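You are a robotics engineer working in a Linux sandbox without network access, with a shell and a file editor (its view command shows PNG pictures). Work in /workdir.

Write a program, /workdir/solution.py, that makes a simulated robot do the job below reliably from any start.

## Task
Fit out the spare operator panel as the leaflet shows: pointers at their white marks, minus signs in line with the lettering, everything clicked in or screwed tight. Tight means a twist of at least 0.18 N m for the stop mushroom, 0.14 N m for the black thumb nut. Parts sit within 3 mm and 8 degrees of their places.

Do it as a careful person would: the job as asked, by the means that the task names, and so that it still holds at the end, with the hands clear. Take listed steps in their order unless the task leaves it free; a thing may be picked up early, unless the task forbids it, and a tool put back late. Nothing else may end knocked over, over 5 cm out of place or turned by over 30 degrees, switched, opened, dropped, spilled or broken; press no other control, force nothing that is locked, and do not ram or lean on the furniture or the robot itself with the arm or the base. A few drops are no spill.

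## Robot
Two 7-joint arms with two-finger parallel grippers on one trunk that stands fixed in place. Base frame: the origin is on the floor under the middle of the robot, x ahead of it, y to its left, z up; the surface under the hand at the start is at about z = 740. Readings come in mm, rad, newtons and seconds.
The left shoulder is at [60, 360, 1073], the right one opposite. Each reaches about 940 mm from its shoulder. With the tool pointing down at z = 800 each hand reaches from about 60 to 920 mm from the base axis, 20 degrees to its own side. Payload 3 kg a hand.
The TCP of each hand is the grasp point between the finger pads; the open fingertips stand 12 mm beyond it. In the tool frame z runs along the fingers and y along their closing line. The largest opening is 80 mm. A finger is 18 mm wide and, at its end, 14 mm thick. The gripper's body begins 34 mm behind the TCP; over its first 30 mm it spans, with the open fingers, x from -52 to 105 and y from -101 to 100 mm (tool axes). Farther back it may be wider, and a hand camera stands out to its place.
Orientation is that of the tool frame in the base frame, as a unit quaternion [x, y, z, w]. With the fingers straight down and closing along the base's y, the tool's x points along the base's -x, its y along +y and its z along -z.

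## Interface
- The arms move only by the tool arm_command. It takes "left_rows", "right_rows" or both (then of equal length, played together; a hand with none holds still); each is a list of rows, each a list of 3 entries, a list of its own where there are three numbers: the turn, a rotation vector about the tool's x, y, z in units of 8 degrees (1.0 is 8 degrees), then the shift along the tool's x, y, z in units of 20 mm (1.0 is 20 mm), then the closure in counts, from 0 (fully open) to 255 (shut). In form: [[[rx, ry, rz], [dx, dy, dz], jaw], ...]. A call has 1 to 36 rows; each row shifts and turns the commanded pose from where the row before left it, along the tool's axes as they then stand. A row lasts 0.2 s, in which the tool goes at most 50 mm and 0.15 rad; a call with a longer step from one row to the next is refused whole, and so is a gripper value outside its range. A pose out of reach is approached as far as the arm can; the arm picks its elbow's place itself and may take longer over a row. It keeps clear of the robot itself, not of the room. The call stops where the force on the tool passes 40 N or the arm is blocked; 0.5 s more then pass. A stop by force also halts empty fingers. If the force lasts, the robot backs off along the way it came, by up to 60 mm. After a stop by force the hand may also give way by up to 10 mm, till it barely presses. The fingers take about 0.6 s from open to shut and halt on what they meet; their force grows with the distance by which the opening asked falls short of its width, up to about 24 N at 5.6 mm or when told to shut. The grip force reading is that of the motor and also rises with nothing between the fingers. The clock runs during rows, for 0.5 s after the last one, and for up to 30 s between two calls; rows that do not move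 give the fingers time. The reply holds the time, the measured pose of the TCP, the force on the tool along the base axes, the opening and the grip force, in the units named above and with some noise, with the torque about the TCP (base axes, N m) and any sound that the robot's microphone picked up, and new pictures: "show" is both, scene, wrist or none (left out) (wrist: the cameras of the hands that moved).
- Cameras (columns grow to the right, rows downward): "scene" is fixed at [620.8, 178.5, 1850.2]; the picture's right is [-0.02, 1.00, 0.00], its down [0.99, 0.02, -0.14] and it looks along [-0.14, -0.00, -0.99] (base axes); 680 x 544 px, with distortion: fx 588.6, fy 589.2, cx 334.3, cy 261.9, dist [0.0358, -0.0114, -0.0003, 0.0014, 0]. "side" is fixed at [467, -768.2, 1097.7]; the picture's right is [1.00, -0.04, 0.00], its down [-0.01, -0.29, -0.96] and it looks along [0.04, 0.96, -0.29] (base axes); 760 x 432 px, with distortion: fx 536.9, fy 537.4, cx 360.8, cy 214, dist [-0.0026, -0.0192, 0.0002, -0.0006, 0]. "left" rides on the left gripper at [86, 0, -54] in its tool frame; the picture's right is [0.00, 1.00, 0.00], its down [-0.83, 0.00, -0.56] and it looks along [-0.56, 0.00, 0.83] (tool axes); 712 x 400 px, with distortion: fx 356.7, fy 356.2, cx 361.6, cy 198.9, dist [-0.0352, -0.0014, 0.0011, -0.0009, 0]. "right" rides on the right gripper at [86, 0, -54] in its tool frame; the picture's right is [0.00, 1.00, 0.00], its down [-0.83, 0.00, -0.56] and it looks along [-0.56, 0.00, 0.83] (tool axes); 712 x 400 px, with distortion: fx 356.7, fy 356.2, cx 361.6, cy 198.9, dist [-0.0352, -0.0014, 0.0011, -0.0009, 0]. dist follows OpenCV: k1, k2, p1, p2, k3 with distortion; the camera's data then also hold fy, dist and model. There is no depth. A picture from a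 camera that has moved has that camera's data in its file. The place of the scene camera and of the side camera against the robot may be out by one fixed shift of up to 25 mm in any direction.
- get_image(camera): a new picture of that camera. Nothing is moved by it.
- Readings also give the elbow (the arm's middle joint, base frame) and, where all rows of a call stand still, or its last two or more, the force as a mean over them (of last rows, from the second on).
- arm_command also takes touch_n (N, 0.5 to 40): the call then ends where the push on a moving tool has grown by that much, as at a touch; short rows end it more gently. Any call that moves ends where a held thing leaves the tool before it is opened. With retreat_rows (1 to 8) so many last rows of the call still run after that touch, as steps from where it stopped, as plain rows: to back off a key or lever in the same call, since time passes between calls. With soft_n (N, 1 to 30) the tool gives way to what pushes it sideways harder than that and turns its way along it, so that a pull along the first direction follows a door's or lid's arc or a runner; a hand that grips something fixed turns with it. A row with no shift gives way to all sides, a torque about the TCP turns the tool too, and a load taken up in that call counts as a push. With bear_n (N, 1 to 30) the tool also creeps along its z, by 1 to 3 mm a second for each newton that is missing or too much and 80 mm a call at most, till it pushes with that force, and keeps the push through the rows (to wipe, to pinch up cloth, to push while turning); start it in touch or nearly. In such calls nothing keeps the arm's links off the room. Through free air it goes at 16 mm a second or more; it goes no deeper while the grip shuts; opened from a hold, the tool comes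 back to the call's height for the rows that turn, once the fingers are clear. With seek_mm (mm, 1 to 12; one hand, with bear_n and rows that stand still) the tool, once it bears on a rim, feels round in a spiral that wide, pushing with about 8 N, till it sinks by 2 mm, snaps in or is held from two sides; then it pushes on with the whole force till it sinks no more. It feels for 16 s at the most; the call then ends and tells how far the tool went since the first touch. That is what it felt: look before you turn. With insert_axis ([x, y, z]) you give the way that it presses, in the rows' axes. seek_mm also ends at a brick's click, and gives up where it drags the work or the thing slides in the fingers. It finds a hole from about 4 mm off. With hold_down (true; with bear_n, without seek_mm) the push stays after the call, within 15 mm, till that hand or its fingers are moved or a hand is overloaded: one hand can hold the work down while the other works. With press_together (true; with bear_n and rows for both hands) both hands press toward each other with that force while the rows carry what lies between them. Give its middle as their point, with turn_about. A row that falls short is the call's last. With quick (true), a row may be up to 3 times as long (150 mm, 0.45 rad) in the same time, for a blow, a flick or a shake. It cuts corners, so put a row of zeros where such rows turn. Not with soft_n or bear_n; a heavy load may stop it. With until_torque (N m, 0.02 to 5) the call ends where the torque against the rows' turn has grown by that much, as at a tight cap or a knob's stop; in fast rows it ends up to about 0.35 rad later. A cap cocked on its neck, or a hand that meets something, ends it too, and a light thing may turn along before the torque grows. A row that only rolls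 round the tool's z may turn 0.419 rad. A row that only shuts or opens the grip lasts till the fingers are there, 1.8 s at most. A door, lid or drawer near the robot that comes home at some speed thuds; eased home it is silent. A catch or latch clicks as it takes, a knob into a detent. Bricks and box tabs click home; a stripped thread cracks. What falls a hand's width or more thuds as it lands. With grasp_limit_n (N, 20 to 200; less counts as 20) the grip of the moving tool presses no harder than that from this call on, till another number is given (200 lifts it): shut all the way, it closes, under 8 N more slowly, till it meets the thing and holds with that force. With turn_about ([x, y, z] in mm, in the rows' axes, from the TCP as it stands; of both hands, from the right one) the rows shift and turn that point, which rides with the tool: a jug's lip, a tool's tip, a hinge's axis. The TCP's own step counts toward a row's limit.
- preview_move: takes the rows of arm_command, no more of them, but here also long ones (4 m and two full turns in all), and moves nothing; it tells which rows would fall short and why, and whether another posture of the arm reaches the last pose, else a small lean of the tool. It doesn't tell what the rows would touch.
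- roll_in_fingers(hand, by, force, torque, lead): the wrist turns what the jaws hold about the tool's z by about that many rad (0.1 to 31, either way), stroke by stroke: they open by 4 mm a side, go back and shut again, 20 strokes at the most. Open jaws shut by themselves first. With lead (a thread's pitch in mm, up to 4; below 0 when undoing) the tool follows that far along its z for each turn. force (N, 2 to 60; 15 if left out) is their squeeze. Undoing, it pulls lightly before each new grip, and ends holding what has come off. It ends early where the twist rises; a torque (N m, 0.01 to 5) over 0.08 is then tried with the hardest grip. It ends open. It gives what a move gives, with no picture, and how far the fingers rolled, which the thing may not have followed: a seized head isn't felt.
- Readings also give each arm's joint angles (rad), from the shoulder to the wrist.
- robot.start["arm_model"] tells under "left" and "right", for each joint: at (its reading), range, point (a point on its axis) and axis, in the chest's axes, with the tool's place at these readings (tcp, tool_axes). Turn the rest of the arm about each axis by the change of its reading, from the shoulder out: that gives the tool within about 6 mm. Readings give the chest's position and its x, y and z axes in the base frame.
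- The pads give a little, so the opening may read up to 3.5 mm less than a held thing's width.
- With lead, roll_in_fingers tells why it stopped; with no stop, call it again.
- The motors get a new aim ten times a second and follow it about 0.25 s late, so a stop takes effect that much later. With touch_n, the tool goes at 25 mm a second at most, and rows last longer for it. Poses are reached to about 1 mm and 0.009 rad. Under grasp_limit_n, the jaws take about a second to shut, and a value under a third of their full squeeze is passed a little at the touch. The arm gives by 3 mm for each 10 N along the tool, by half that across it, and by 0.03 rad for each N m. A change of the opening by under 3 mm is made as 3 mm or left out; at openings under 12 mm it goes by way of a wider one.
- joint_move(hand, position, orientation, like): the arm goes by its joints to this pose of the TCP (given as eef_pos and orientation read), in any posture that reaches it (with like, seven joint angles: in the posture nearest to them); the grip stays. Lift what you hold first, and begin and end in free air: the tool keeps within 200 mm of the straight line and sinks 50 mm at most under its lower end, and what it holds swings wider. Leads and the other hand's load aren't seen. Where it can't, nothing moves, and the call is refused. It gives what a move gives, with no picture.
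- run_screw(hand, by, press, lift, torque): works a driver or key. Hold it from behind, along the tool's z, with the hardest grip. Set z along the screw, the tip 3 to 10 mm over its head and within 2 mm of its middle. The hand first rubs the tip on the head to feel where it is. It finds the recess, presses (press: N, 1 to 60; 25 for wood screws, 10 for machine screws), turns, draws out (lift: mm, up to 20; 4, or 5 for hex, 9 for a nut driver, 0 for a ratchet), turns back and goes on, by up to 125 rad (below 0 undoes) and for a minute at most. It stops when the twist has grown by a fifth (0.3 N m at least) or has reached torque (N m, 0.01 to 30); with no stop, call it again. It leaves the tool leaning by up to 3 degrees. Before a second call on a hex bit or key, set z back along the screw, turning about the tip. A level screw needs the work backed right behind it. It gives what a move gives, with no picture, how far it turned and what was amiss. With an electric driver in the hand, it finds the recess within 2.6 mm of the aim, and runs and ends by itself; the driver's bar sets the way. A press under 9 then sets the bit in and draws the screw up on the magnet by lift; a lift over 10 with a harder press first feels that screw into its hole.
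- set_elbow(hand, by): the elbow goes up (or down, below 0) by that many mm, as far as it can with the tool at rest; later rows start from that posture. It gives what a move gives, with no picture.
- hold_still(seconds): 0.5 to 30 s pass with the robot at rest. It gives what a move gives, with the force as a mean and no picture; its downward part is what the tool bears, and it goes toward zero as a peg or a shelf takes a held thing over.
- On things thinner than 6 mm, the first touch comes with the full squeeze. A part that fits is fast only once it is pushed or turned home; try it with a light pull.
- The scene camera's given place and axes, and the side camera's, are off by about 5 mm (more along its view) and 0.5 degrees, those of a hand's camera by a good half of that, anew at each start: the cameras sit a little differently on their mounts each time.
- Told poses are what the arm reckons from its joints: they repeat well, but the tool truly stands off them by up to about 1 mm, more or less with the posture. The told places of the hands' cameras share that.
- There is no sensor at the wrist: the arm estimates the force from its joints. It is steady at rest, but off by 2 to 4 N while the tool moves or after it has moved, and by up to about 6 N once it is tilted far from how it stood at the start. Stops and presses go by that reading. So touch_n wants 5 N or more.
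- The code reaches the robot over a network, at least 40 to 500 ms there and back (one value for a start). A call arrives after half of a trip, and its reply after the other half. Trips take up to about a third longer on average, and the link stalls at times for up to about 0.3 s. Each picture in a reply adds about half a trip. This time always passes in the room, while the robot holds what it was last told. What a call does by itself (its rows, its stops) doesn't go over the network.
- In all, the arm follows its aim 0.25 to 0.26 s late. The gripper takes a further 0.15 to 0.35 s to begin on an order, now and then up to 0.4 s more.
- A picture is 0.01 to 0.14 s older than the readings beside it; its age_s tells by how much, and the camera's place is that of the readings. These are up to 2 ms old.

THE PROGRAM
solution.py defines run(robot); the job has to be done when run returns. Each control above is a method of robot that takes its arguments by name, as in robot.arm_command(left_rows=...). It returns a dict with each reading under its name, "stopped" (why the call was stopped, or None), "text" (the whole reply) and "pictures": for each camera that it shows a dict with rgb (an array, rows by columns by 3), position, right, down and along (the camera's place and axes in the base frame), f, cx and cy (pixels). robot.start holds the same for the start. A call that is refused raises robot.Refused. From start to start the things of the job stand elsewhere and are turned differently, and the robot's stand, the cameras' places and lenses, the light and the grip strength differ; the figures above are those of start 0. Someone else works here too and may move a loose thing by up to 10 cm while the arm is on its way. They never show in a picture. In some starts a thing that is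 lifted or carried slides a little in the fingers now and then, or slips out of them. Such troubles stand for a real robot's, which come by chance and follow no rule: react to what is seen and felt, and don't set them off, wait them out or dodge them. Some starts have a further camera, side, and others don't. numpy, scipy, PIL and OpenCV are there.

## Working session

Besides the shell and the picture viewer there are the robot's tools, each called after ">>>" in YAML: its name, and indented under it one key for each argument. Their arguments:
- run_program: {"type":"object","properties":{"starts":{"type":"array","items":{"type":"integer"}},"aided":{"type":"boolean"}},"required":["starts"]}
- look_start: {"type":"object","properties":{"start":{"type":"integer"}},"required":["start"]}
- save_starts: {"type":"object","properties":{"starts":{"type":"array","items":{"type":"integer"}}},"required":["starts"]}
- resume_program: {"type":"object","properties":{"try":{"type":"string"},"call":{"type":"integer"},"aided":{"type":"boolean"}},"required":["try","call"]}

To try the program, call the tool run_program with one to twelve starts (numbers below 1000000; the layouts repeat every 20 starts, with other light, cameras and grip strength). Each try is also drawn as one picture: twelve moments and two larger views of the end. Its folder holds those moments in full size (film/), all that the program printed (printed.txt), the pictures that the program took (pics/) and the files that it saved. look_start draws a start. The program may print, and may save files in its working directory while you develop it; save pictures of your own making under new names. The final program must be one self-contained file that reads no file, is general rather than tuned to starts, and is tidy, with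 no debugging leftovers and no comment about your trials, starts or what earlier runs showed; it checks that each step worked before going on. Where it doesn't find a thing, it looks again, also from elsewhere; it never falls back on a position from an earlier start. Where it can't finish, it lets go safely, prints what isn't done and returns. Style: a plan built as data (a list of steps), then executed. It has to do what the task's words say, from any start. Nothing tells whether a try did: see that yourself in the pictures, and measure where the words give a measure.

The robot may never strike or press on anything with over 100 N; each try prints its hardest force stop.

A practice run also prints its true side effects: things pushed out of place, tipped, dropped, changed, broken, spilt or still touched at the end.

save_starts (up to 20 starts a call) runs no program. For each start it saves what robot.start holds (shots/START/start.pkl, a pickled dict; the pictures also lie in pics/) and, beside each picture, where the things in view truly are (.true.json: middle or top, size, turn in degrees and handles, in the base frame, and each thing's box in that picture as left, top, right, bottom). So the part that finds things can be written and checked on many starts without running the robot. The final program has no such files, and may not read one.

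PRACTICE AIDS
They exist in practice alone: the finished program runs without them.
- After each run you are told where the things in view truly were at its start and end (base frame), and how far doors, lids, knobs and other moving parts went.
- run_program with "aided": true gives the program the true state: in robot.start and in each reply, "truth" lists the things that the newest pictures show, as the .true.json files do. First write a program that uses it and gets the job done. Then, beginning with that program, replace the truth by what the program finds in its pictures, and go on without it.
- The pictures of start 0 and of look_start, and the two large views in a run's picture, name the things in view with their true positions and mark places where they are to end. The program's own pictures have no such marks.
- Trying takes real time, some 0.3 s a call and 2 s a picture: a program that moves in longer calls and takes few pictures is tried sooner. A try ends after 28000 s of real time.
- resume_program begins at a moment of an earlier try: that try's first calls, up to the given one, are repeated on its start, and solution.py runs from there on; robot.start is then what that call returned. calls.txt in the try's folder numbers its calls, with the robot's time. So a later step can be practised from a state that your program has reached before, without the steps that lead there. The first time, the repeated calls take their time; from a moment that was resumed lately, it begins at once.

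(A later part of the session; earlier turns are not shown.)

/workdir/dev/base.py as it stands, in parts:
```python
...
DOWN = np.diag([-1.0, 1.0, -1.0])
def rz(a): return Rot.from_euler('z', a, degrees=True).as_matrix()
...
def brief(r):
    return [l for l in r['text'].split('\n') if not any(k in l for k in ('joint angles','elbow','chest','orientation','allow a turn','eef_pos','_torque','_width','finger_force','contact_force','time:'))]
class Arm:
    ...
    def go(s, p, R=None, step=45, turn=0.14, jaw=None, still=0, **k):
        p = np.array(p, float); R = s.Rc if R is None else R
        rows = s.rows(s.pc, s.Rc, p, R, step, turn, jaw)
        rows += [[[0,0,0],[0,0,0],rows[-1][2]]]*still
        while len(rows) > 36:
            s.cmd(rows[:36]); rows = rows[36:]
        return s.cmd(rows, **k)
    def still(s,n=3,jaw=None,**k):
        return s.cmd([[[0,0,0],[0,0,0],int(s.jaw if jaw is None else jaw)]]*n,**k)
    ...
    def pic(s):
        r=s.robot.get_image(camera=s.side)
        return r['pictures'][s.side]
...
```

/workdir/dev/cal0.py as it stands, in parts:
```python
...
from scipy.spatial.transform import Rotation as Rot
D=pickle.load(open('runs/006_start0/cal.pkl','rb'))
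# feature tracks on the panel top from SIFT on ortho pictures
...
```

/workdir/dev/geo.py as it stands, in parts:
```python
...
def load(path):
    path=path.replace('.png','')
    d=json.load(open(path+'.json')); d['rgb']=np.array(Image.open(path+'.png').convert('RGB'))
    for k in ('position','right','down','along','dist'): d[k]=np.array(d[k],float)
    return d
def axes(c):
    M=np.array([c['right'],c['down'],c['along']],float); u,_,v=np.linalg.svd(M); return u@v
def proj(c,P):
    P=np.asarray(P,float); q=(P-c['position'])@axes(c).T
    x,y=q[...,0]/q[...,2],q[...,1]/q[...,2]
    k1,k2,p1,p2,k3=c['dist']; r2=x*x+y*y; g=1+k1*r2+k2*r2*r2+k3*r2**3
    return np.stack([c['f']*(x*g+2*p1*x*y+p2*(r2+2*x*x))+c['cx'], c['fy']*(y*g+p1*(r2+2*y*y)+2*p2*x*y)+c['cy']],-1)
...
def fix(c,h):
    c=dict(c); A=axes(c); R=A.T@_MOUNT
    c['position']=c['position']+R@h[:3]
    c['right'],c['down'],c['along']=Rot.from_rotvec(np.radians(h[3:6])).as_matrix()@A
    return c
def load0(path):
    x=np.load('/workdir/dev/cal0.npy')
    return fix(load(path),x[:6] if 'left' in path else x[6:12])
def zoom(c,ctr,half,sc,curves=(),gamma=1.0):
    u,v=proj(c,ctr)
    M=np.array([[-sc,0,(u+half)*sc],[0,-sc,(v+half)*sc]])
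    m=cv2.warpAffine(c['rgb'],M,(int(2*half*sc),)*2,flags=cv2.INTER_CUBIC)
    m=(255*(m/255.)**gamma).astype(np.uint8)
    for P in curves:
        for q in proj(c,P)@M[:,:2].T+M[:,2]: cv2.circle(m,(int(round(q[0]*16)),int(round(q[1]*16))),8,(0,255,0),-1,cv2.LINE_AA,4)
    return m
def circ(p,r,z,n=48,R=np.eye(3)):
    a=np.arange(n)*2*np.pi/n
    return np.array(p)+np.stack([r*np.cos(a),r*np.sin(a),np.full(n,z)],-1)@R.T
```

```bash
cd /workdir; head -c 1500 runs/007_start0/printed.txt | cut -c1-170 | head -4; ls runs/007_start0/pics/ | grep png | tr '\n' ' '; python3 - <<'EOF'
import sys,glob; sys.path.insert(0,'dev')
from geo import *
fs=sorted(glob.glob('runs/007_start0/pics/*.png'))[4:19]
rows=[]
for k in range(3):
    r=[]
    for f in fs[5*k:5*k+5]:
        c=load0(f)
        if 'right' in f: m=zoom(c,[500,110,1030],45,4.4,gamma=0.6)[:396,:396]
        else:
            m=c['rgb'][180:400,251:471][::-1,::-1]; m=cv2.resize(m,(396,396),interpolation=cv2.INTER_CUBIC)
        r.append(m)
    rows.append(np.hstack(r))
Image.fromarray(np.vstack(rows)).save('/tmp/m.png')
EOF
```

```text
button t 15.3 p [425.0, 296.7, 766.7] e [0.0, -0.3, 0.7] [0.0, 0.0, 0.0] F [0.0, -0.3, -0.6] T [0.03, -0.06, -0.08] w 52.1 0.0 left_mean force: [0.05, -0.34, -0.68] right
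 grip t 17.6 p [425.0, 296.8, 766.7] e [0.0, -0.2, 0.7] [0.0, 0.0, 0.0] F [0.1, -0.4, -0.5] T [0.05, -0.06, -0.09] w 28.8 24.0 left_mean force: [0.04, -0.34, -0.6] right_
 show t 23.5 p [499.5, 109.8, 1041.0] e [-0.5, -0.2, 1.0] [-0.24, 0.08, -0.16] F [0.3, 0.5, 0.3] T [0.17, -0.04, -0.09] w 28.8 23.7 left_mean force: [0.61, 0.58, 0.46] ri
knob t 41.1 p [531.1, 393.8, 757.5] e [0.1, -0.2, 0.5] [0.11, -0.11, 0.11] F [0.2, -0.4, 0.4] T [0.22, 0.07, -0.16] w 48.7 0.0 left_mean force: [0.2, -0.41, 0.39] right_m
000_left.png 000_right.png 000_scene.png 000_side.png 008_left.png 011_left.png 013_left.png 014_left.png 016_right.png 025_left.png 027_left.png 029_left.png 030_left.png 032_right.png 041_left.png 043_left.png 045_left.png 046_left.png 048_right.png 057_left.png 059_left.png 060_left.png 062_left.png 063_right.png 072_left.png 075_left.png 076_left.png 077_left.png 079_right.png 
```

View /tmp/m.png

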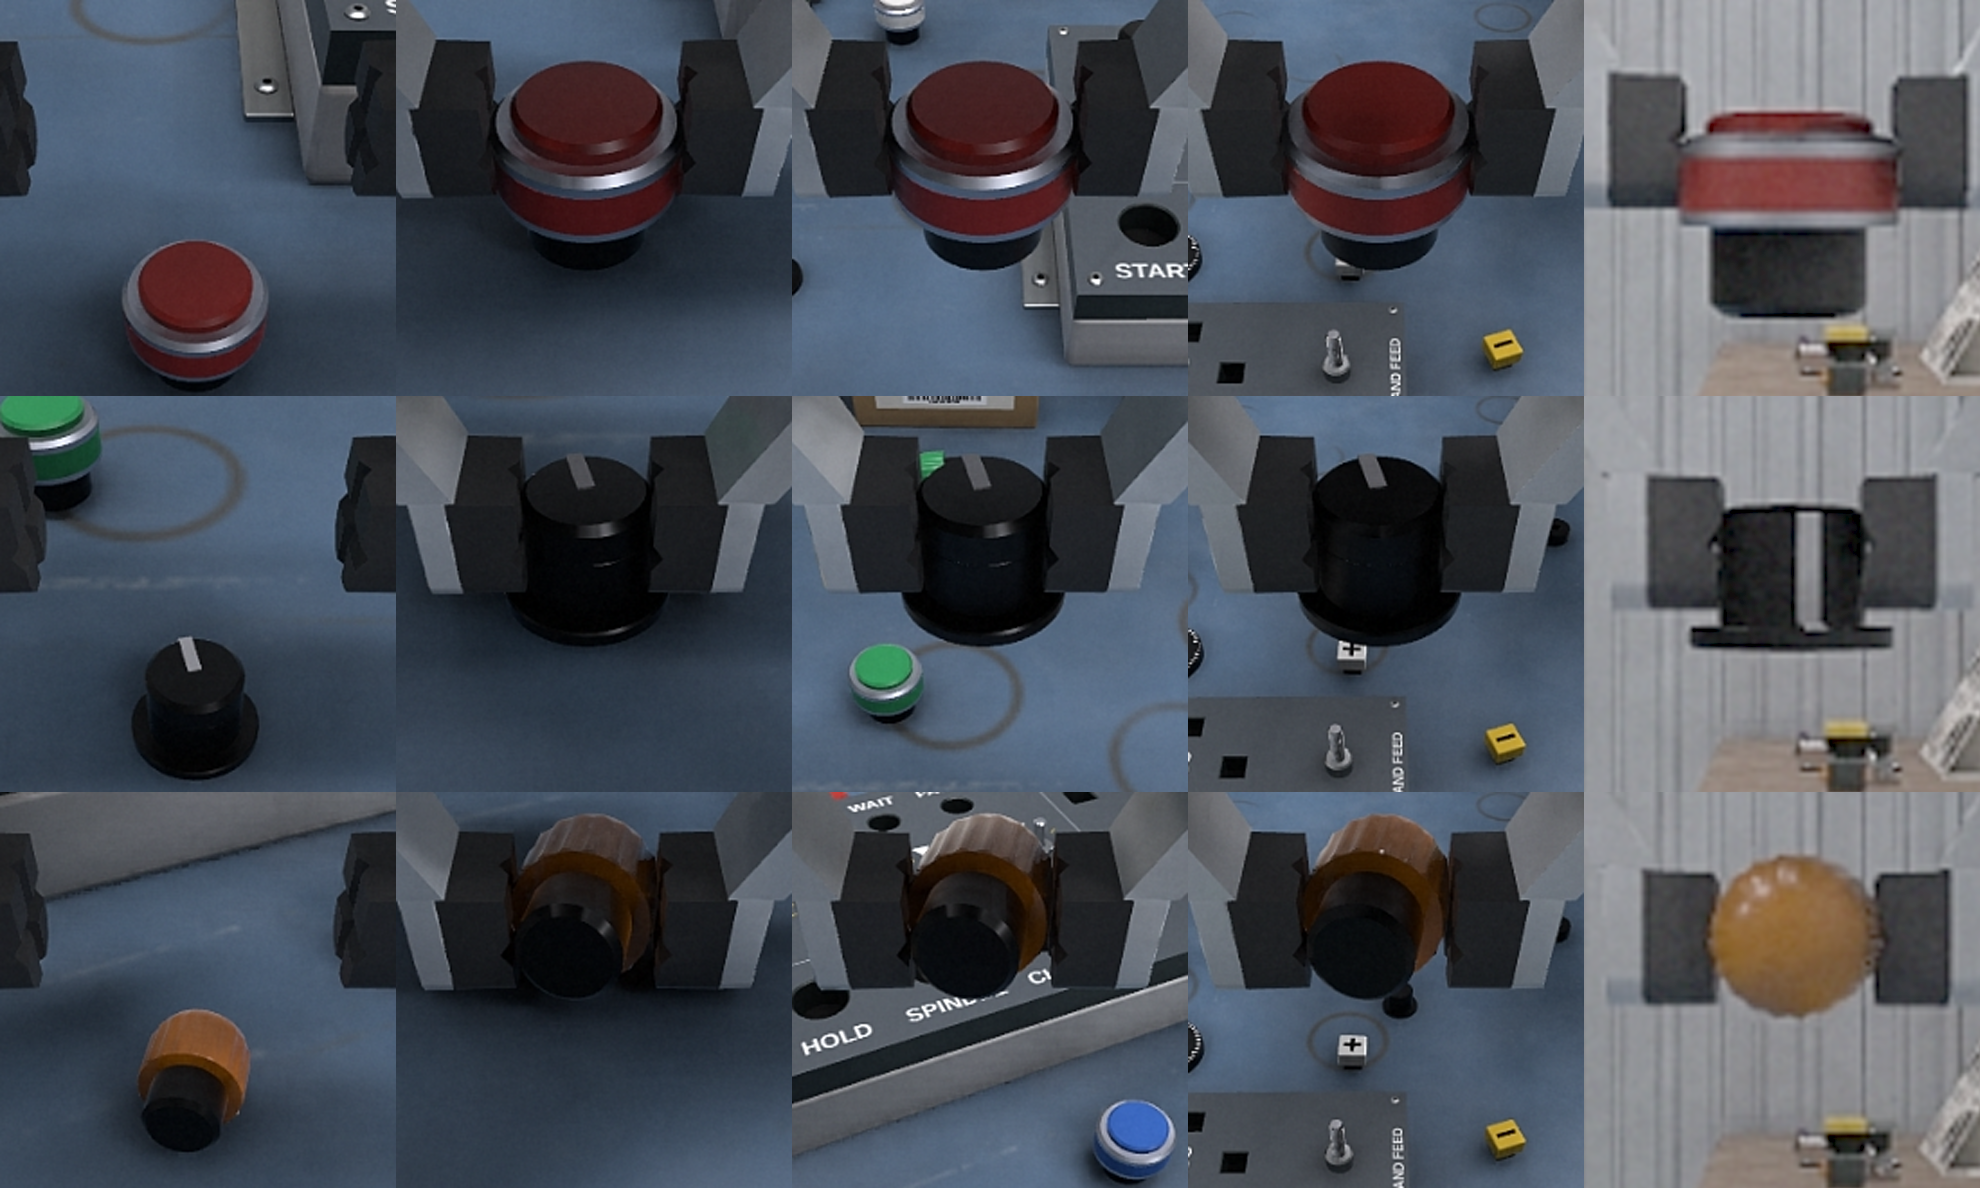

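```bash
cd /workdir; cat > dev/panel0.py <<'EOF'
import sys; sys.path.insert(0,'dev')
from geo import *
from scipy.ndimage import map_coordinates
D=pickle.load(open('runs/006_start0/cal.pkl','rb')); x=np.load('dev/cal0.npy')
F={'b0':(-60,135,11.7),'b1':(-60,87,11.7),'b2':(-60,39,11.7),'b3':(-60,-9,11.7),'l0':(53,62,8.7),'l1':(53,22,8.7),'l2':(53,-18,8.7),
 'k0':(67,-112,-7.7),'k1':(37,-142,-7.7),'k2':(37,-82,-7.7),'k3':(7,-112,-7.7)}
for n,(u,v,r) in F.items():
    out=[]
    for i in range(14):
        c=fix(D[i][4],x[:6] if i<7 else x[6:12]); g=c['rgb'].mean(2); z=x[12]+(x[15] if i>6 else 0)
        ctr=np.array([579.5+u,100.3+v])
        if i>6: ctr=ctr-x[13:15]-np.radians(x[16])*(ctr[[1,0]]-[110,600])*[-1,1]
        a=np.arange(48)*np.pi/24; N=np.c_[np.cos(a),np.sin(a)]; B=N*r
        if r<0:
            N=np.repeat([[1,0],[0,1],[-1,0],[0,-1]],9,0); B=N*-r+N[:,::-1]*np.tile(np.linspace(-5,5,9),4)[:,None]
        t=np.arange(3.5,-3.5,-0.1)
        P=ctr+B[:,None]+N[:,None]*t[None,:,None]; uv=proj(c,np.concatenate([P,np.full(P.shape[:2]+(1,),z)],-1))
        if uv.min()<0 or uv[...,0].max()>711 or uv[...,1].max()>399: continue
        pr=map_coordinates(g,[uv[...,1],uv[...,0]],order=1); lv=np.median(pr[:,:10],1)[:,None]
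        k=(pr<0.75*lv).argmax(1); d=t[k]
        A=np.c_[N,np.ones(len(N))]; sol=np.linalg.lstsq(A,d,rcond=None)[0]
        if (d-A@sol).std()<0.25: out.append(sol)
    out=np.array(out); m=np.median(out,0); print(n,len(out),(m+[u,v,abs(r)]).round(2),out.std(0).round(2))
ims=[]
for ctr,cur in [((44,126),[(12,0),(12,10),(11,10),(11,22)]),((-55,-112),[(8,0),(8,10),(4,42)]),((-1,14),[(7,0),(7,2),(3,16)])]:
    row=[]
    for i in (0,1,2,3,5 if ctr[1]>0 else 6):
        c=fix(D[i][4],x[:6]); p=[579.5+ctr[0],100.3+ctr[1],x[12]]
        row.append(zoom(c,np.array(p)+[0,0,cur[-1][1]/2],38,5,[circ(p,r,z,24) for r,z in cur],0.6))
    ims.append(np.hstack(row))
Image.fromarray(np.vstack(ims)).save('/tmp/m.png')
EOF
python3 dev/panel0.py
```

```text
b0 7 [-60.07 135.34  11.78] [0.12 0.17 0.04]
b1 9 [-60.    87.32  11.76] [0.2  0.27 0.07]
b2 14 [-59.96  39.39  11.75] [0.19 0.16 0.05]
b3 14 [-59.91  -8.53  11.71] [0.18 0.15 0.04]
l0 12 [52.8  62.34  8.64] [0.13 0.18 0.07]
l1 11 [52.81 22.42  8.69] [0.13 0.13 0.06]
l2 14 [ 52.88 -17.47   8.7 ] [0.13 0.13 0.05]
k0 12 [  66.91 -111.28    7.78] [0.18 0.24 0.06]
k1 8 [  36.95 -141.36    7.81] [0.08 0.22 0.06]
k2 12 [ 36.9  -81.29   7.8 ] [0.1  0.18 0.03]
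k3 10 [   6.98 -111.27    7.81] [0.09 0.23 0.02]
```

View /tmp/m.png

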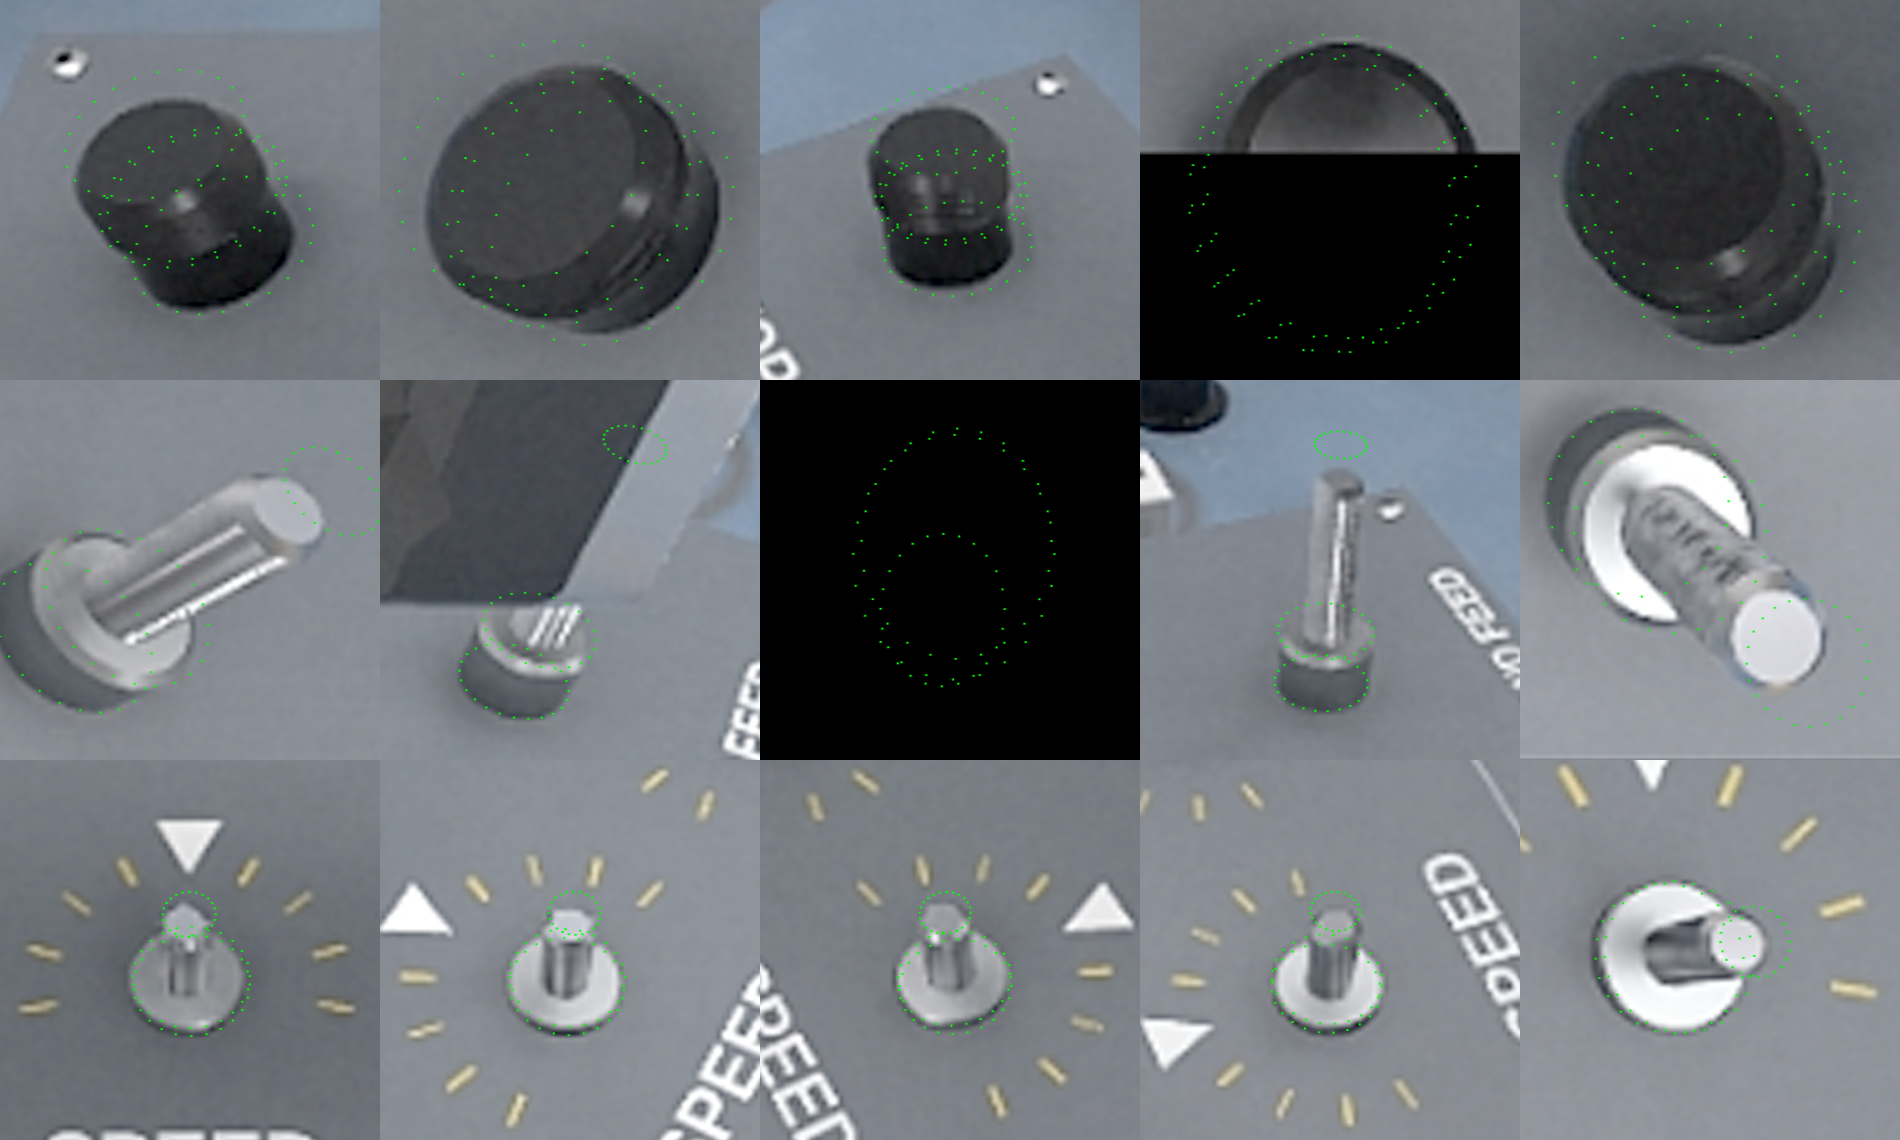

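```bash
cd /workdir; cat > dev/vis.py <<'EOF'
import numpy as np, cv2
from scipy.spatial.transform import Rotation
from scipy.ndimage import map_coordinates

def turn(v):
    return Rotation.from_rotvec(np.radians(v)).as_matrix()

LENS_AT = np.array([86.0, 0.0, -54.0])
LENS_AXES = np.array([[0, 1, 0], [-0.8267, 0, -0.5626], [-0.5626, 0, 0.8267]])

class View:
    def __init__(self, pic, mount=np.zeros(6)):
        self.pic = pic
        self.rgb = pic['rgb']
        u, _, v = np.linalg.svd(np.array([pic['right'], pic['down'], pic['along']], float))
        told = u @ v
        self.tool_R = told.T @ LENS_AXES
        self.tool_p = np.array(pic['position'], float) - self.tool_R @ LENS_AT
        self.eye = np.array(pic['position'], float) + self.tool_R @ mount[:3]
        self.axes = turn(mount[3:]) @ told
        self.K = np.array([[pic['f'], 0, pic['cx']], [0, pic['fy'], pic['cy']], [0, 0, 1]], float)
        self.dist = np.array(pic['dist'], float)
        self._log = None
    @property
    def log(self):
        if self._log is None:
            self._log = cv2.GaussianBlur(np.sqrt(self.rgb.astype(np.float32) + 4), (0, 0), 0.7)
        return self._log
    def project(self, P):
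        q = (np.asarray(P, float) - self.eye) @ self.axes.T
        z = np.maximum(q[..., 2], 1.0)
        x, y = np.clip(q[..., 0] / z, -2, 2), np.clip(q[..., 1] / z, -2, 2)
        k1, k2, p1, p2, k3 = self.dist
        r2 = np.minimum(x * x + y * y, 2.0)
        g = 1 + r2 * (k1 + r2 * (k2 + r2 * k3))
        return np.stack([self.K[0, 0] * (x * g + 2 * p1 * x * y + p2 * (r2 + 2 * x * x)) + self.K[0, 2],
                         self.K[1, 1] * (y * g + p1 * (r2 + 2 * y * y) + 2 * p2 * x * y) + self.K[1, 2]], -1)
    def on_level(self, uv, z):
        uv = np.asarray(uv, float)
        n = cv2.undistortPoints(uv.reshape(-1, 1, 2), self.K, self.dist).reshape(uv.shape)
        d = np.concatenate([n, np.ones(n.shape[:-1] + (1,))], -1) @ self.axes
        return self.eye + d * ((z - self.eye[2]) / np.minimum(d[..., 2], -1e-3))[..., None]

def ring(r, z, corner=None, n=32):
    a = (np.arange(n) + 0.5) * 2 * np.pi / n
    c = np.c_[np.cos(a), np.sin(a)]
    xy = c * r if corner is None else np.sign(c) * (r - corner) + c * corner
    return np.c_[xy, np.full(n, z)]

def layer(colour, *profile, corner=None):
    return colour, np.vstack([ring(r, z, corner) for r, z in profile])

def bar(colour, x0, x1, y0, y1, z):
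    return colour, np.array([[x0, y0, z], [x1, y0, z], [x1, y1, z], [x0, y1, z]], float)

def faces(view, shape, p, R):
    """convex pieces from far to near: colour, outline in space, outline in the picture"""
    level = (view.eye - p) @ R[:, 2]
    def order(piece):
        lo, hi = piece[1][:, 2].min(), piece[1][:, 2].max()
        return -max(lo - level, level - hi, 0)
    out = []
    for colour, pts in sorted(shape, key=order):
        P = pts @ R.T + p
        uv = view.project(P)
        k = cv2.convexHull(uv.astype(np.float32), returnPoints=False)[:, 0]
        out.append((colour, P[k], uv[k]))
    return out

COLOURS = ['none', 'black', 'white', 'steel', 'red', 'orange', 'yellow', 'green', 'blue', 'hole']
def paint(pieces, origin, size, zoom=1):
    img = np.zeros((size[1] * zoom, size[0] * zoom), np.uint8)
    for colour, _, uv in pieces:
        cv2.fillConvexPoly(img, np.round(((uv - origin + 0.5) * zoom - 0.5) * 16).astype(np.int32), COLOURS.index(colour), cv2.LINE_8, 4)
    return img

def model_edges(view, shape, p, R, hidden=None):
    pieces = faces(view, shape, p, R)
    alluv = np.vstack([f[2] for f in pieces])
    origin = np.floor(alluv.min(0)) - 4
    size = np.minimum(np.ceil(alluv.max(0) - origin) + 4, 900).astype(int)
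    zoom = 3
    ids = np.zeros((size[1] * zoom, size[0] * zoom), np.uint8)
    for i, (_, _, uv) in enumerate(pieces):
        cv2.fillConvexPoly(ids, np.round(((uv - origin + 0.5) * zoom - 0.5) * 16).astype(np.int32), i + 1, cv2.LINE_8, 4)
    names = np.array(['none'] + [f[0] for f in pieces])
    def at(uv):
        k = np.clip(np.round((uv - origin + 0.5) * zoom - 0.5).astype(int), 0, size * zoom - 1)
        return ids[k[:, 1], k[:, 0]]
    Ps, Ns, Ws = [], [], []
    for i, (colour, P, uv) in enumerate(pieces):
        P, uv = np.vstack([P, P[:1]]), np.vstack([uv, uv[:1]])
        s = np.r_[0, np.cumsum(np.linalg.norm(np.diff(uv, axis=0), axis=1))]
        t = np.arange(1.0, s[-1], 2.5)
        if len(t) < 3:
            continue
        along = lambda A, t: np.stack([np.interp(t % s[-1], s, a) for a in A.T], -1)
        d = along(uv, t + 1) - along(uv, t - 1)
        n = np.c_[d[:, 1], -d[:, 0]] / np.linalg.norm(d, axis=1)[:, None]
        q = along(uv, t)
        inner, outer = at(q - 0.8 * n), at(q + 0.8 * n)
        ok = (inner == i + 1) & (outer < i + 1) & (names[outer] != colour)
        Ps.append(along(P, t)[ok]); Ns.append(n[ok]); Ws.append(np.where(outer[ok] == 0, 1.0, 0.6))
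    P, N, W = np.vstack(Ps), np.vstack(Ns), np.concatenate(Ws)
    uv = view.project(P)
    h, w = view.rgb.shape[:2]
    ok = (uv.min(1) > 5) & (uv[:, 0] < w - 6) & (uv[:, 1] < h - 6)
    if hidden is not None:
        k = np.clip(np.round(uv).astype(int), 0, [w - 1, h - 1])
        ok &= ~hidden[k[:, 1], k[:, 0]]
    return P[ok], N[ok], W[ok]

def nearest_edges(view, uv, n, reach):
    t = np.arange(-reach - 1, reach + 1.01, 0.5)
    q = (uv[:, None] + n[:, None] * t[None, :, None]).astype(np.float32)
    side = (n[:, None, ::-1] * [1, -1]).astype(np.float32)
    prof = sum(cv2.remap(view.log, q + k * side, None, cv2.INTER_LINEAR, borderMode=cv2.BORDER_REPLICATE) for k in (-1, 0, 1)) / 3
    g = np.linalg.norm(prof[:, 2:] - prof[:, :-2], axis=2)
    t = t[1:-1]
    peak = (g[:, 1:-1] >= g[:, 2:]) & (g[:, 1:-1] >= g[:, :-2])
    score = np.where(peak, np.minimum(g[:, 1:-1], 1.0 + 0.3 * g[:, 1:-1]) * np.exp(-0.5 * (t[1:-1] / reach) ** 2 * 2), 0)
    k = score.argmax(1) + 1
    i = np.arange(len(k))
    a, b, c = g[i, k - 1], g[i, k], g[i, k + 1]
    off = t[k] + 0.25 * (a - c) / np.minimum(a - 2 * b + c, -1e-6)
    strength = np.where(score.max(1) > 0, b, 0)
    return uv + n * np.clip(off, -reach, reach)[:, None], strength
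EOF
cat > dev/fitshape.py <<'EOF'
import sys,glob; sys.path.insert(0,'/workdir/dev')
from geo import *
from vis import *
X0=np.load('/workdir/dev/cal0.npy')
def V(path): return View(load(path),X0[:6] if 'left' in path else X0[6:12])
def fingers(view,w):
    m=np.zeros(view.rgb.shape[:2],np.uint8)
    for s in (1,-1):
        for box in ([(w/2-0.5,w/2+15,-6.5),(w/2-0.5,w/2+15,12.5)],[(w/2+8,w/2+16,-6),(w/2+15,w/2+28,-22),(w/2+15,w/2+28,-36)]):
            P=np.array([[x,s*y,z] for a,b,z in box for y in (a,b) for x in (-10,10)])@view.tool_R.T+view.tool_p
            cv2.fillConvexPoly(m,cv2.convexHull(view.project(P).round().astype(np.int32)),1)
    return cv2.dilate(m,np.ones((5,5)))>0
def fit(build,x0,sig,views,hid=None,reaches=(8,6,4,3,2,2,1.5,1.5)):
    """build(x,k)->shape,p,R for view k"""
    x=np.array(x0,float); sig=np.array(sig,float)
    for reach in reaches:
        A=[];b=[]
        for k,v in enumerate(views):
            sh,p,R=build(x,k)
            P,N,W=model_edges(v,sh,p,R,None if hid is None else hid[k])
            uv=v.project(P); e,st=nearest_edges(v,uv,N,reach)
            allp=lambda x:(lambda sh,p,R:np.vstack([q@R.T+p for _,q in sh]))(*build(x,k))
            a0=allp(x); d=np.linalg.norm(P[:,None]-a0[None],axis=2); near=d.argmin(1)
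            J=np.stack([((v.project(P+(allp(x+np.eye(len(x))[j]*0.05)-a0)[near])-uv)*N).sum(1)/0.05 for j in range(len(x))],1)
            r=((e-uv)*N).sum(1); w=W*np.clip(st/0.6,0,1)/(1+(r/(0.35*reach))**2)
            A.append(J*w[:,None]);b.append(r*w)
        A=np.vstack(A+[np.diag(1/sig)]);b=np.concatenate(b+[(np.array(x0)-x)/sig])
        x=x+np.linalg.lstsq(A,b,rcond=None)[0]
    return x
def draw(v,sh,p,R,hid=None,size=300,gamma=0.6):
    P,N,W=model_edges(v,sh,p,R,hid); uv=v.project(P); a=np.vstack([f[2] for f in faces(v,sh,p,R)]); c=(a.min(0)+a.max(0))/2; half=(a.max(0)-a.min(0)).max()*0.62; sc=size/2/half
    M=np.array([[-sc,0,(c[0]+half)*sc],[0,-sc,(c[1]+half)*sc]])
    m=cv2.warpAffine(v.rgb,M,(size,size),flags=cv2.INTER_CUBIC); m=(255*(m/255.)**gamma).astype(np.uint8)
    for q in uv@M[:,:2].T+M[:,2]: cv2.circle(m,(int(q[0]*16),int(q[1]*16)),10,(0,255,0),-1,cv2.LINE_AA,4)
    return m
EOF
cat > /tmp/f1.py <<'EOF'
import sys; sys.path.insert(0,'/workdir/dev')
from fitshape import *
D=pickle.load(open('/workdir/runs/006_start0/cal.pkl','rb'))
vs=[View(D[i][4],X0[:6]) for i in range(7)]
O=np.array([579.45,100.85,X0[12]]); I=np.eye(3); ims=[]
def b(x,k): return [layer('black',(x[2],0),(x[2],x[3]-1.5),(x[2]-1.5,x[3]))],O+[x[0],x[1],0],I
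v=[vs[i] for i in (0,1,2,4,5)]; x=fit(b,[43,126,11,21],[5,5,3,5],v); print('post',x.round(2)); ims+=[draw(q,*b(x,0)) for q in v[:2]]
def b(x,k): return [layer('black',(x[2],0),(x[2],x[3]-1),(x[2]-1,x[3])),layer('steel',(4,x[3]),(4,x[4]-1),(3,x[4]))],O+[x[0],x[1],0],I
v=[vs[i] for i in (0,3,4,6)]; x=fit(b,[-55,-112,8,9,38],[5,5,1,2,5],v,reaches=(3,2,2,1.5,1.5)); print('stud',x.round(2)); ims+=[draw(q,*b(x,0)) for q in v[:2]]
for y in (66,14,-38):
    def b(x,k): return [layer('white',(x[2],0),(x[2],1)),layer('steel',(2.8,1),(2.8,x[3]-0.7),(2.2,x[3]))],O+[x[0],x[1],0],I
    x=fit(b,[-1,y,6.7,14.5],[5,5,1,2],vs,reaches=(2,2,1.5,1.5)); print('shaft',x.round(2))
ims+=[draw(q,*b(x,0)) for q in vs[:2]]
r3='/workdir/runs/003_start0/pics/'; r7='/workdir/runs/007_start0/pics/'; r2='/workdir/runs/002_start0/pics/'
def button(x): return [layer('black',(x[0]-1.2,0),(x[0],1.2),(x[0],12)),layer('steel',(15,12),(15,x[1])),layer('red',(15,x[1]),(15,x[2])),layer('steel',(15,x[2]),(15,22.8),(13.8,24)),layer('red',(x[3],24),(x[3],26),(x[3]-1,27))]
def b(x,k): return button(x[3:]),x[:3],I
v=[V(r3+'004_left.png'),V(r7+'008_left.png')]; x=fit(b,[425,296,740,10.5,13.5,21,11.5],[5,5,3,1,1,1,1],v); print('button',x.round(2)); ims+=[draw(q,*b(x,0)) for q in v]
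def knob(x): return [layer('black',(x[0],0),(x[0],2.5)),layer('black',(x[1],2.5),(x[2],18),(x[2]-1,19)),bar('white',x[3],x[4],-1,1,19.1)]
def b(x,k): return knob(x[4:]),x[:3],turn([0,0,x[3]])
v=[V(r3+'012_left.png'),V(r7+'025_left.png'),V(r2+'007_left.png')]; x=fit(b,[531,394,740,13,14,10,10,0,10],[5,5,3,20,1,1,1,1,1],v); print('knob',x.round(2)); ims+=[draw(q,*b(x,0)) for q in v[:2]]
def lens(x): return [layer('black',(x[0]-1.2,0),(x[0],1.2),(x[0],x[1])),layer('orange',(11,x[1]),(x[2],x[3]),(x[4],26.3),(x[5],28))]
def b(x,k):
    R=turn([0,0,x[3]])@turn([0,94,0]); return lens(x[4:]),x[:3]-R[:,2]*14,R
v=[V(r3+'008_left.png'),V(r7+'041_left.png'),V(r7+'013_left.png'),V(r7+'008_left.png')][:3]; x=fit(b,[398,172,751,-34,7.5,11,10.2,23,7.5,3],[5,5,3,20,1,2,1,2,2,2],v); print('lens',x.round(2)); ims+=[draw(q,*b(x,0)) for q in v[:2]]
def key(x): return [layer('black',(x[0],0),(x[0],x[1]),corner=0.3),layer('yellow',(10,x[1]),(10,19),(9,20),corner=1.2),bar('black',-x[2],x[2],-x[3],x[3],20.1)]
def b(x,k): return key(x[4:]),x[:3],turn([0,0,x[3]])
v=[V(r3+'030_right.png')]; x=fit(b,[421,-52,741.3,19,7,10,6.5,1.5],[5,5,1,20,1,2,1,1],v); print('key',x.round(2)); ims+=[draw(q,*b(x,0)) for q in v]
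def disc(c,r,h,ri,ch=0.7): return [layer(c,(r-ch,0),(r,ch),(r,h-ch),(r-ch,h)),layer('hole',(ri,h+0.1))]
for nm,c,fs,x0 in [('collar','yellow',['016_left'],[592,542,740,27,10,12]),('nut','black',['025_right'],[355.6,-278.5,741.3,13,12,4.5]),('ring','black',['033_right','037_right'],[665,-143,741.3,29,9,8.5]),('wheel','steel',['033_right','037_right'],[690,-235,741.3,23,16,4.5])]:
    def b(x,k): return disc(c,*x[3:]),x[:3],I
    v=[V(r3+f+'.png') for f in fs]; x=fit(b,x0,[5,5,0.1,2,2,2],v); print(nm,x.round(2)); ims+=[draw(v[0],*b(x,0))]
def mush(x): return [layer('red',(x[0],0),(x[0],x[1])),layer('red',(x[2],x[1]),(x[2],x[3]),(x[4],x[5]))]
def b(x,k): return mush(x[3:]),x[:3],I
v=[V(r3+'020_left.png'),V(r2+'006_left.png')]; x=fit(b,[708,141,740,15,17,20,25,16,29],[5,5,0.1,3,3,3,3,3,3],v); print('mush',x.round(2)); ims+=[draw(q,*b(x,0)) for q in v[:1]]
Image.fromarray(np.vstack([np.hstack(ims[i:i+6]) for i in (0,6,12)])).save('/tmp/m.png')
EOF
python3 /tmp/f1.py
```

```text
post [ 43.22 126.09  10.57  19.44]
stud [ -54.79 -111.96    7.95    8.39   36.39]
shaft [-0.95 65.9   6.68 13.77]
shaft [-0.92 14.07  6.74 13.43]
shaft [ -0.89 -37.93   6.72  13.78]
button [425.2  296.99 740.41  10.5   12.4   20.89  11.37]
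knob [531.66 394.25 740.2   10.07  13.95  10.     9.78  -0.08   9.59]
lens [398.51 171.49 750.76 -35.06   7.39  10.78  10.66  23.21   7.57   3.  ]
key [422.07 -51.45 740.35  19.3    6.72   8.67   6.71   1.55]
collar [592.71 541.96 740.    27.08   9.74  12.4 ]
nut [ 354.33 -278.87  741.3    13.3    11.18    4.43]
ring [ 665.67 -142.89  741.3    28.9     7.74    8.28]
wheel [ 690.62 -234.52  741.3    22.19   16.87    5.07]
mush [711.51 141.42 740.    15.13  16.24  19.75  23.67  15.03  28.79]
```

View /tmp/m.png

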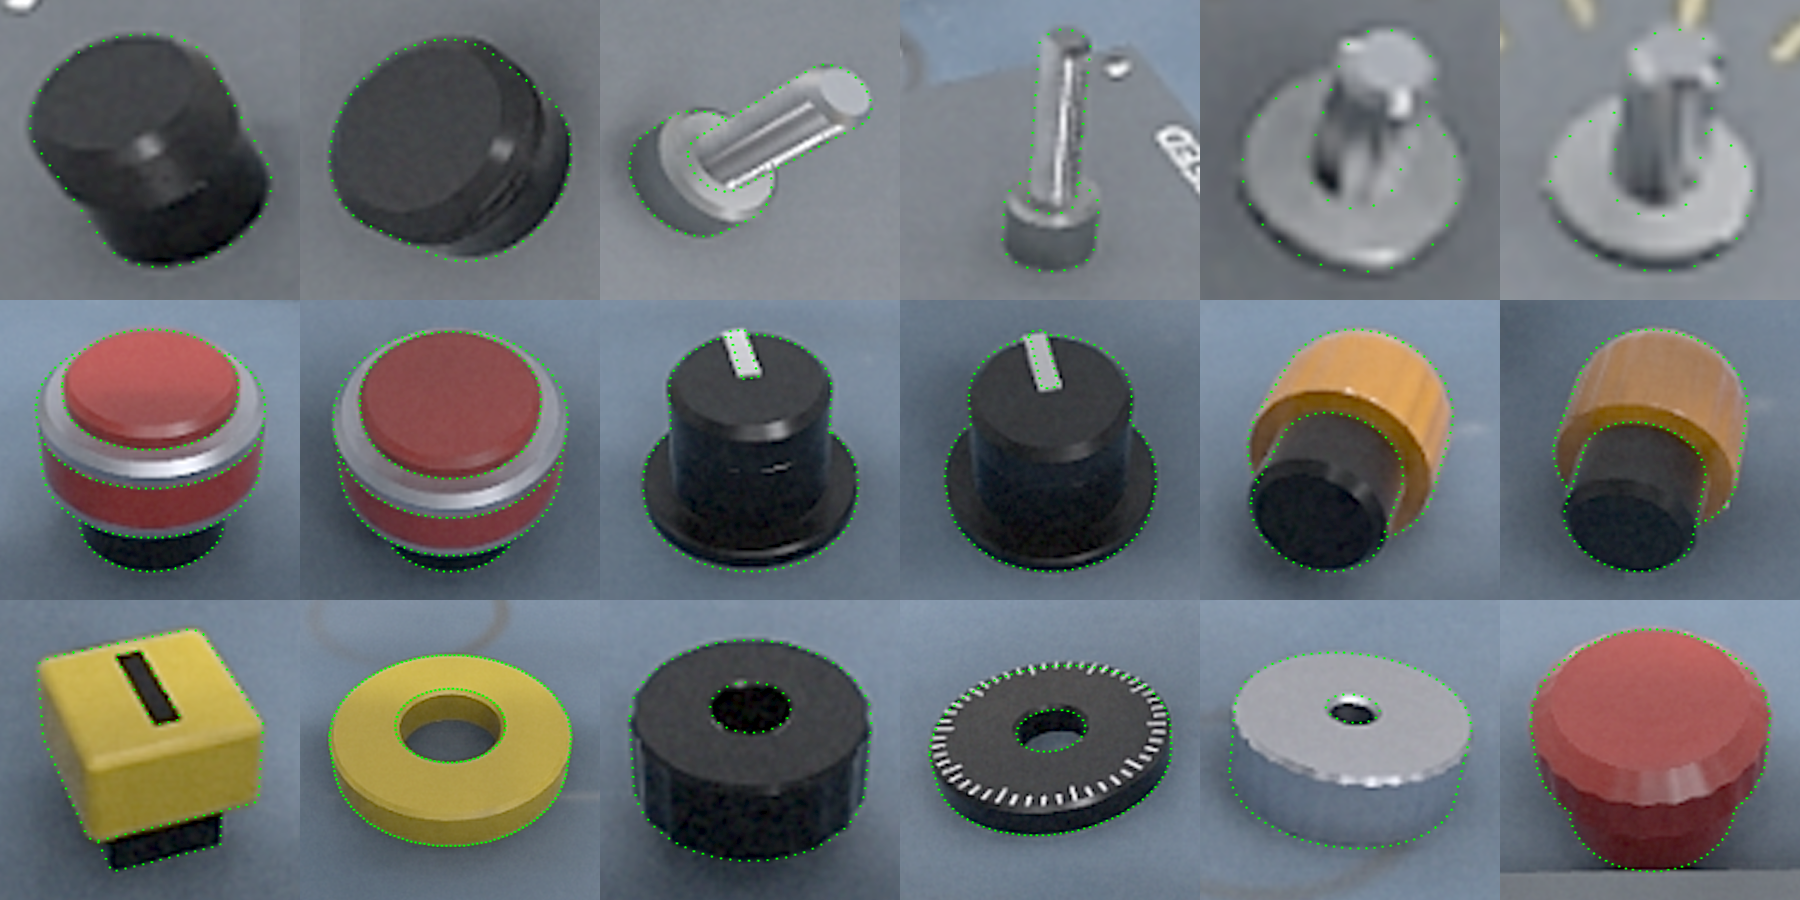

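```bash
cd /workdir; cat > dev/exp.py <<'EOF'
from base import *
LOG=open('log.txt','w')
def log(*a): print(*a,file=LOG,flush=True)
def note(A,tag):
    b=[l for l in brief(A.r) if 'mean force' not in l]
    log(tag,'t',A.r['time'],'p',A.p.tolist(),'cz',round(A.pc[2],1),'F',A.F.tolist(),'Tz',A.T[2],'w',A.w,*b)
def site(A,u,v):
    return np.array([579.45+u,100.85+v,786.1]) if A.side=='left' else np.array([581.35,98.5,787.5])+rz(0.2)@[u,v,0]
def exact(A,p,Q):
    A.go(p,Q,still=2)
    e=A.p-p
    if np.abs(e).max()>0.25: A.go(A.pc-e,Q,still=2)
def pick(A,xy,yaw,h,width,lim=200):
    z=(740.2 if A.side=='left' else 741.4)+h
    Q=rz(yaw)@DOWN; op=int(np.clip(255*(1-(width+14)/80),0,255))
    A.go([A.pc[0],A.pc[1],880],jaw=op); A.go([*xy,880],Q)
    exact(A,np.array([*xy,z+30]),Q)
    A.go(A.pc-[0,0,30],step=10,still=2,touch_n=10)
    A.still(1,255,grasp_limit_n=lim); note(A,'grip')
    A.go([A.pc[0],A.pc[1],880])
def hover(A,s,yaw,h):
    Q=rz(yaw)@DOWN
    A.go([s[0],s[1],880],Q); exact(A,s+[0,0,h],Q); A.pic(); note(A,'hover')
def steps(A,s,n,d=1.0,fmax=30):
    out=[]
    for i in range(n):
        r=A.go(A.pc-[0,0,d],still=2)
        snd=[l for l in brief(r) if 'mean force' not in l]
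        out.append('%.1f:%.0f,%.0f,%.1f%s'%(A.p[2]-s[2],A.F[0],A.F[1],A.F[2],snd or ''))
        if A.F[2]>fmax or r['stopped']: break
    log(' '.join(out))
def release(A,width):
    A.go(A.p)
    A.still(4,int(255*(1-(width+8)/80))); A.go(A.pc+[0,0,35],still=1,show='wrist'); note(A,'rel')
EOF
cat > solution.py <<'EOF'
import sys; sys.path.insert(0,'/workdir/dev')
from exp import *
def run(robot):
    L, R = Arm(robot,'left'), Arm(robot,'right')
    R.go([450,-400,1000], DOWN)
    pick(L,[425.2,297],0,26,30); s=site(L,-60,87); hover(L,s,45,29); steps(L,s,28); release(L,30)
    pick(L,[531.7,394.3],14,17,20); s=site(L,-1,66); hover(L,s,0,34); steps(L,s,28); release(L,20)
    pick(L,[592.7,542],0,13,54); s=site(L,43,126); hover(L,s,0,35); steps(L,s,20,1.5,10); release(L,54)
    L.go([L.pc[0],L.pc[1],900]); L.go([450,400,1000])
    pick(R,[422.1,-51.5],19.3-90,22,20); s=site(R,37,-82); hover(R,s,0,25); steps(R,s,24); release(R,20)
    pick(R,[665.7,-142.9],0,13,58); s=site(R,-55,-112); hover(R,s,0,52); steps(R,s,25,2,10); release(R,58)
    pick(R,[690.6,-234.5],0,15,46); s=site(R,-55,-112); hover(R,s,0,54); steps(R,s,25,1.5,20); release(R,46)
    pick(R,[354.3,-278.9],0,13,26); s=site(R,-55,-112); hover(R,s,0,53); steps(R,s,12,1,10)
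EOF
```

```text
(no output)
```

>>> run_program:
  starts: [0]

```text
start 0: the program ran to its end; ended at 365 s after 245 calls; force stops 0; side effects: op nut is still touched; picture: runs/008_start0/film.png
truly, at the start (base frame, mm): stop collar middle [593.0, 541.0, 745.0], turned 73.0 degrees; scale ring middle [664.0, -142.0, 744.0], turned 110.0 degrees; hand feed wheel middle [689.0, -234.0, 748.0], turned -121.0 degrees; green lamp lens middle [783.0, 421.0, 751.0], turned 11.0 degrees; orange lamp lens middle [399.0, 171.0, 751.0], turned -114.0 degrees; red lamp lens middle [698.0, 217.0, 751.0], turned -86.0 degrees; green push button middle [622.0, 435.0, 753.0], turned -144.0 degrees; red push button middle [426.0, 296.0, 753.0], turned -118.0 degrees; white push button middle [737.0, 350.0, 753.0], turned 147.0 degrees; blue push button middle [427.0, 96.0, 753.0], turned 86.0 degrees; pointer knob middle [313.0, 411.0, 749.0], turned 0.0 degrees; pointer knob middle [532.0, 393.0, 749.0], turned -77.0 degrees; pointer knob middle [486.0, -191.0, 749.0], turned 162.0 degrees; white plus keycap middle [797.0, -164.0, 750.0], turned -85.0 degrees; yellow minus keycap middle [420.0, -51.0, 750.0], turned -161.0 degrees; yellow minus keycap middle [712.0, -2.0, 750.0], turned 47.0 degrees
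truly, at the end (base frame, mm): stop collar middle [623.0, 227.0, 791.0], turned 73.0 degrees; scale ring middle [525.0, -12.0, 790.0], turned 110.0 degrees; hand feed wheel middle [525.0, -13.0, 804.0], turned -122.0 degrees; green lamp lens middle [783.0, 421.0, 751.0], turned 11.0 degrees; orange lamp lens middle [399.0, 171.0, 751.0], turned -114.0 degrees; red lamp lens middle [698.0, 217.0, 751.0], turned -86.0 degrees; green push button middle [622.0, 435.0, 753.0], turned -144.0 degrees; red push button middle [520.0, 187.0, 788.0], turned -76.0 degrees; white push button middle [737.0, 350.0, 753.0], turned 147.0 degrees; blue push button middle [427.0, 96.0, 753.0], turned 86.0 degrees; pointer knob middle [313.0, 411.0, 749.0], turned 0.0 degrees; pointer knob middle [579.0, 166.0, 798.0], turned -91.0 degrees; pointer knob middle [486.0, -191.0, 749.0], turned 162.0 degrees; white plus keycap middle [797.0, -164.0, 750.0], turned -85.0 degrees; yellow minus keycap middle [617.0, 18.0, 788.0], turned -90.0 degrees; yellow minus keycap middle [712.0, -2.0, 750.0], turned 47.0 degrees
```

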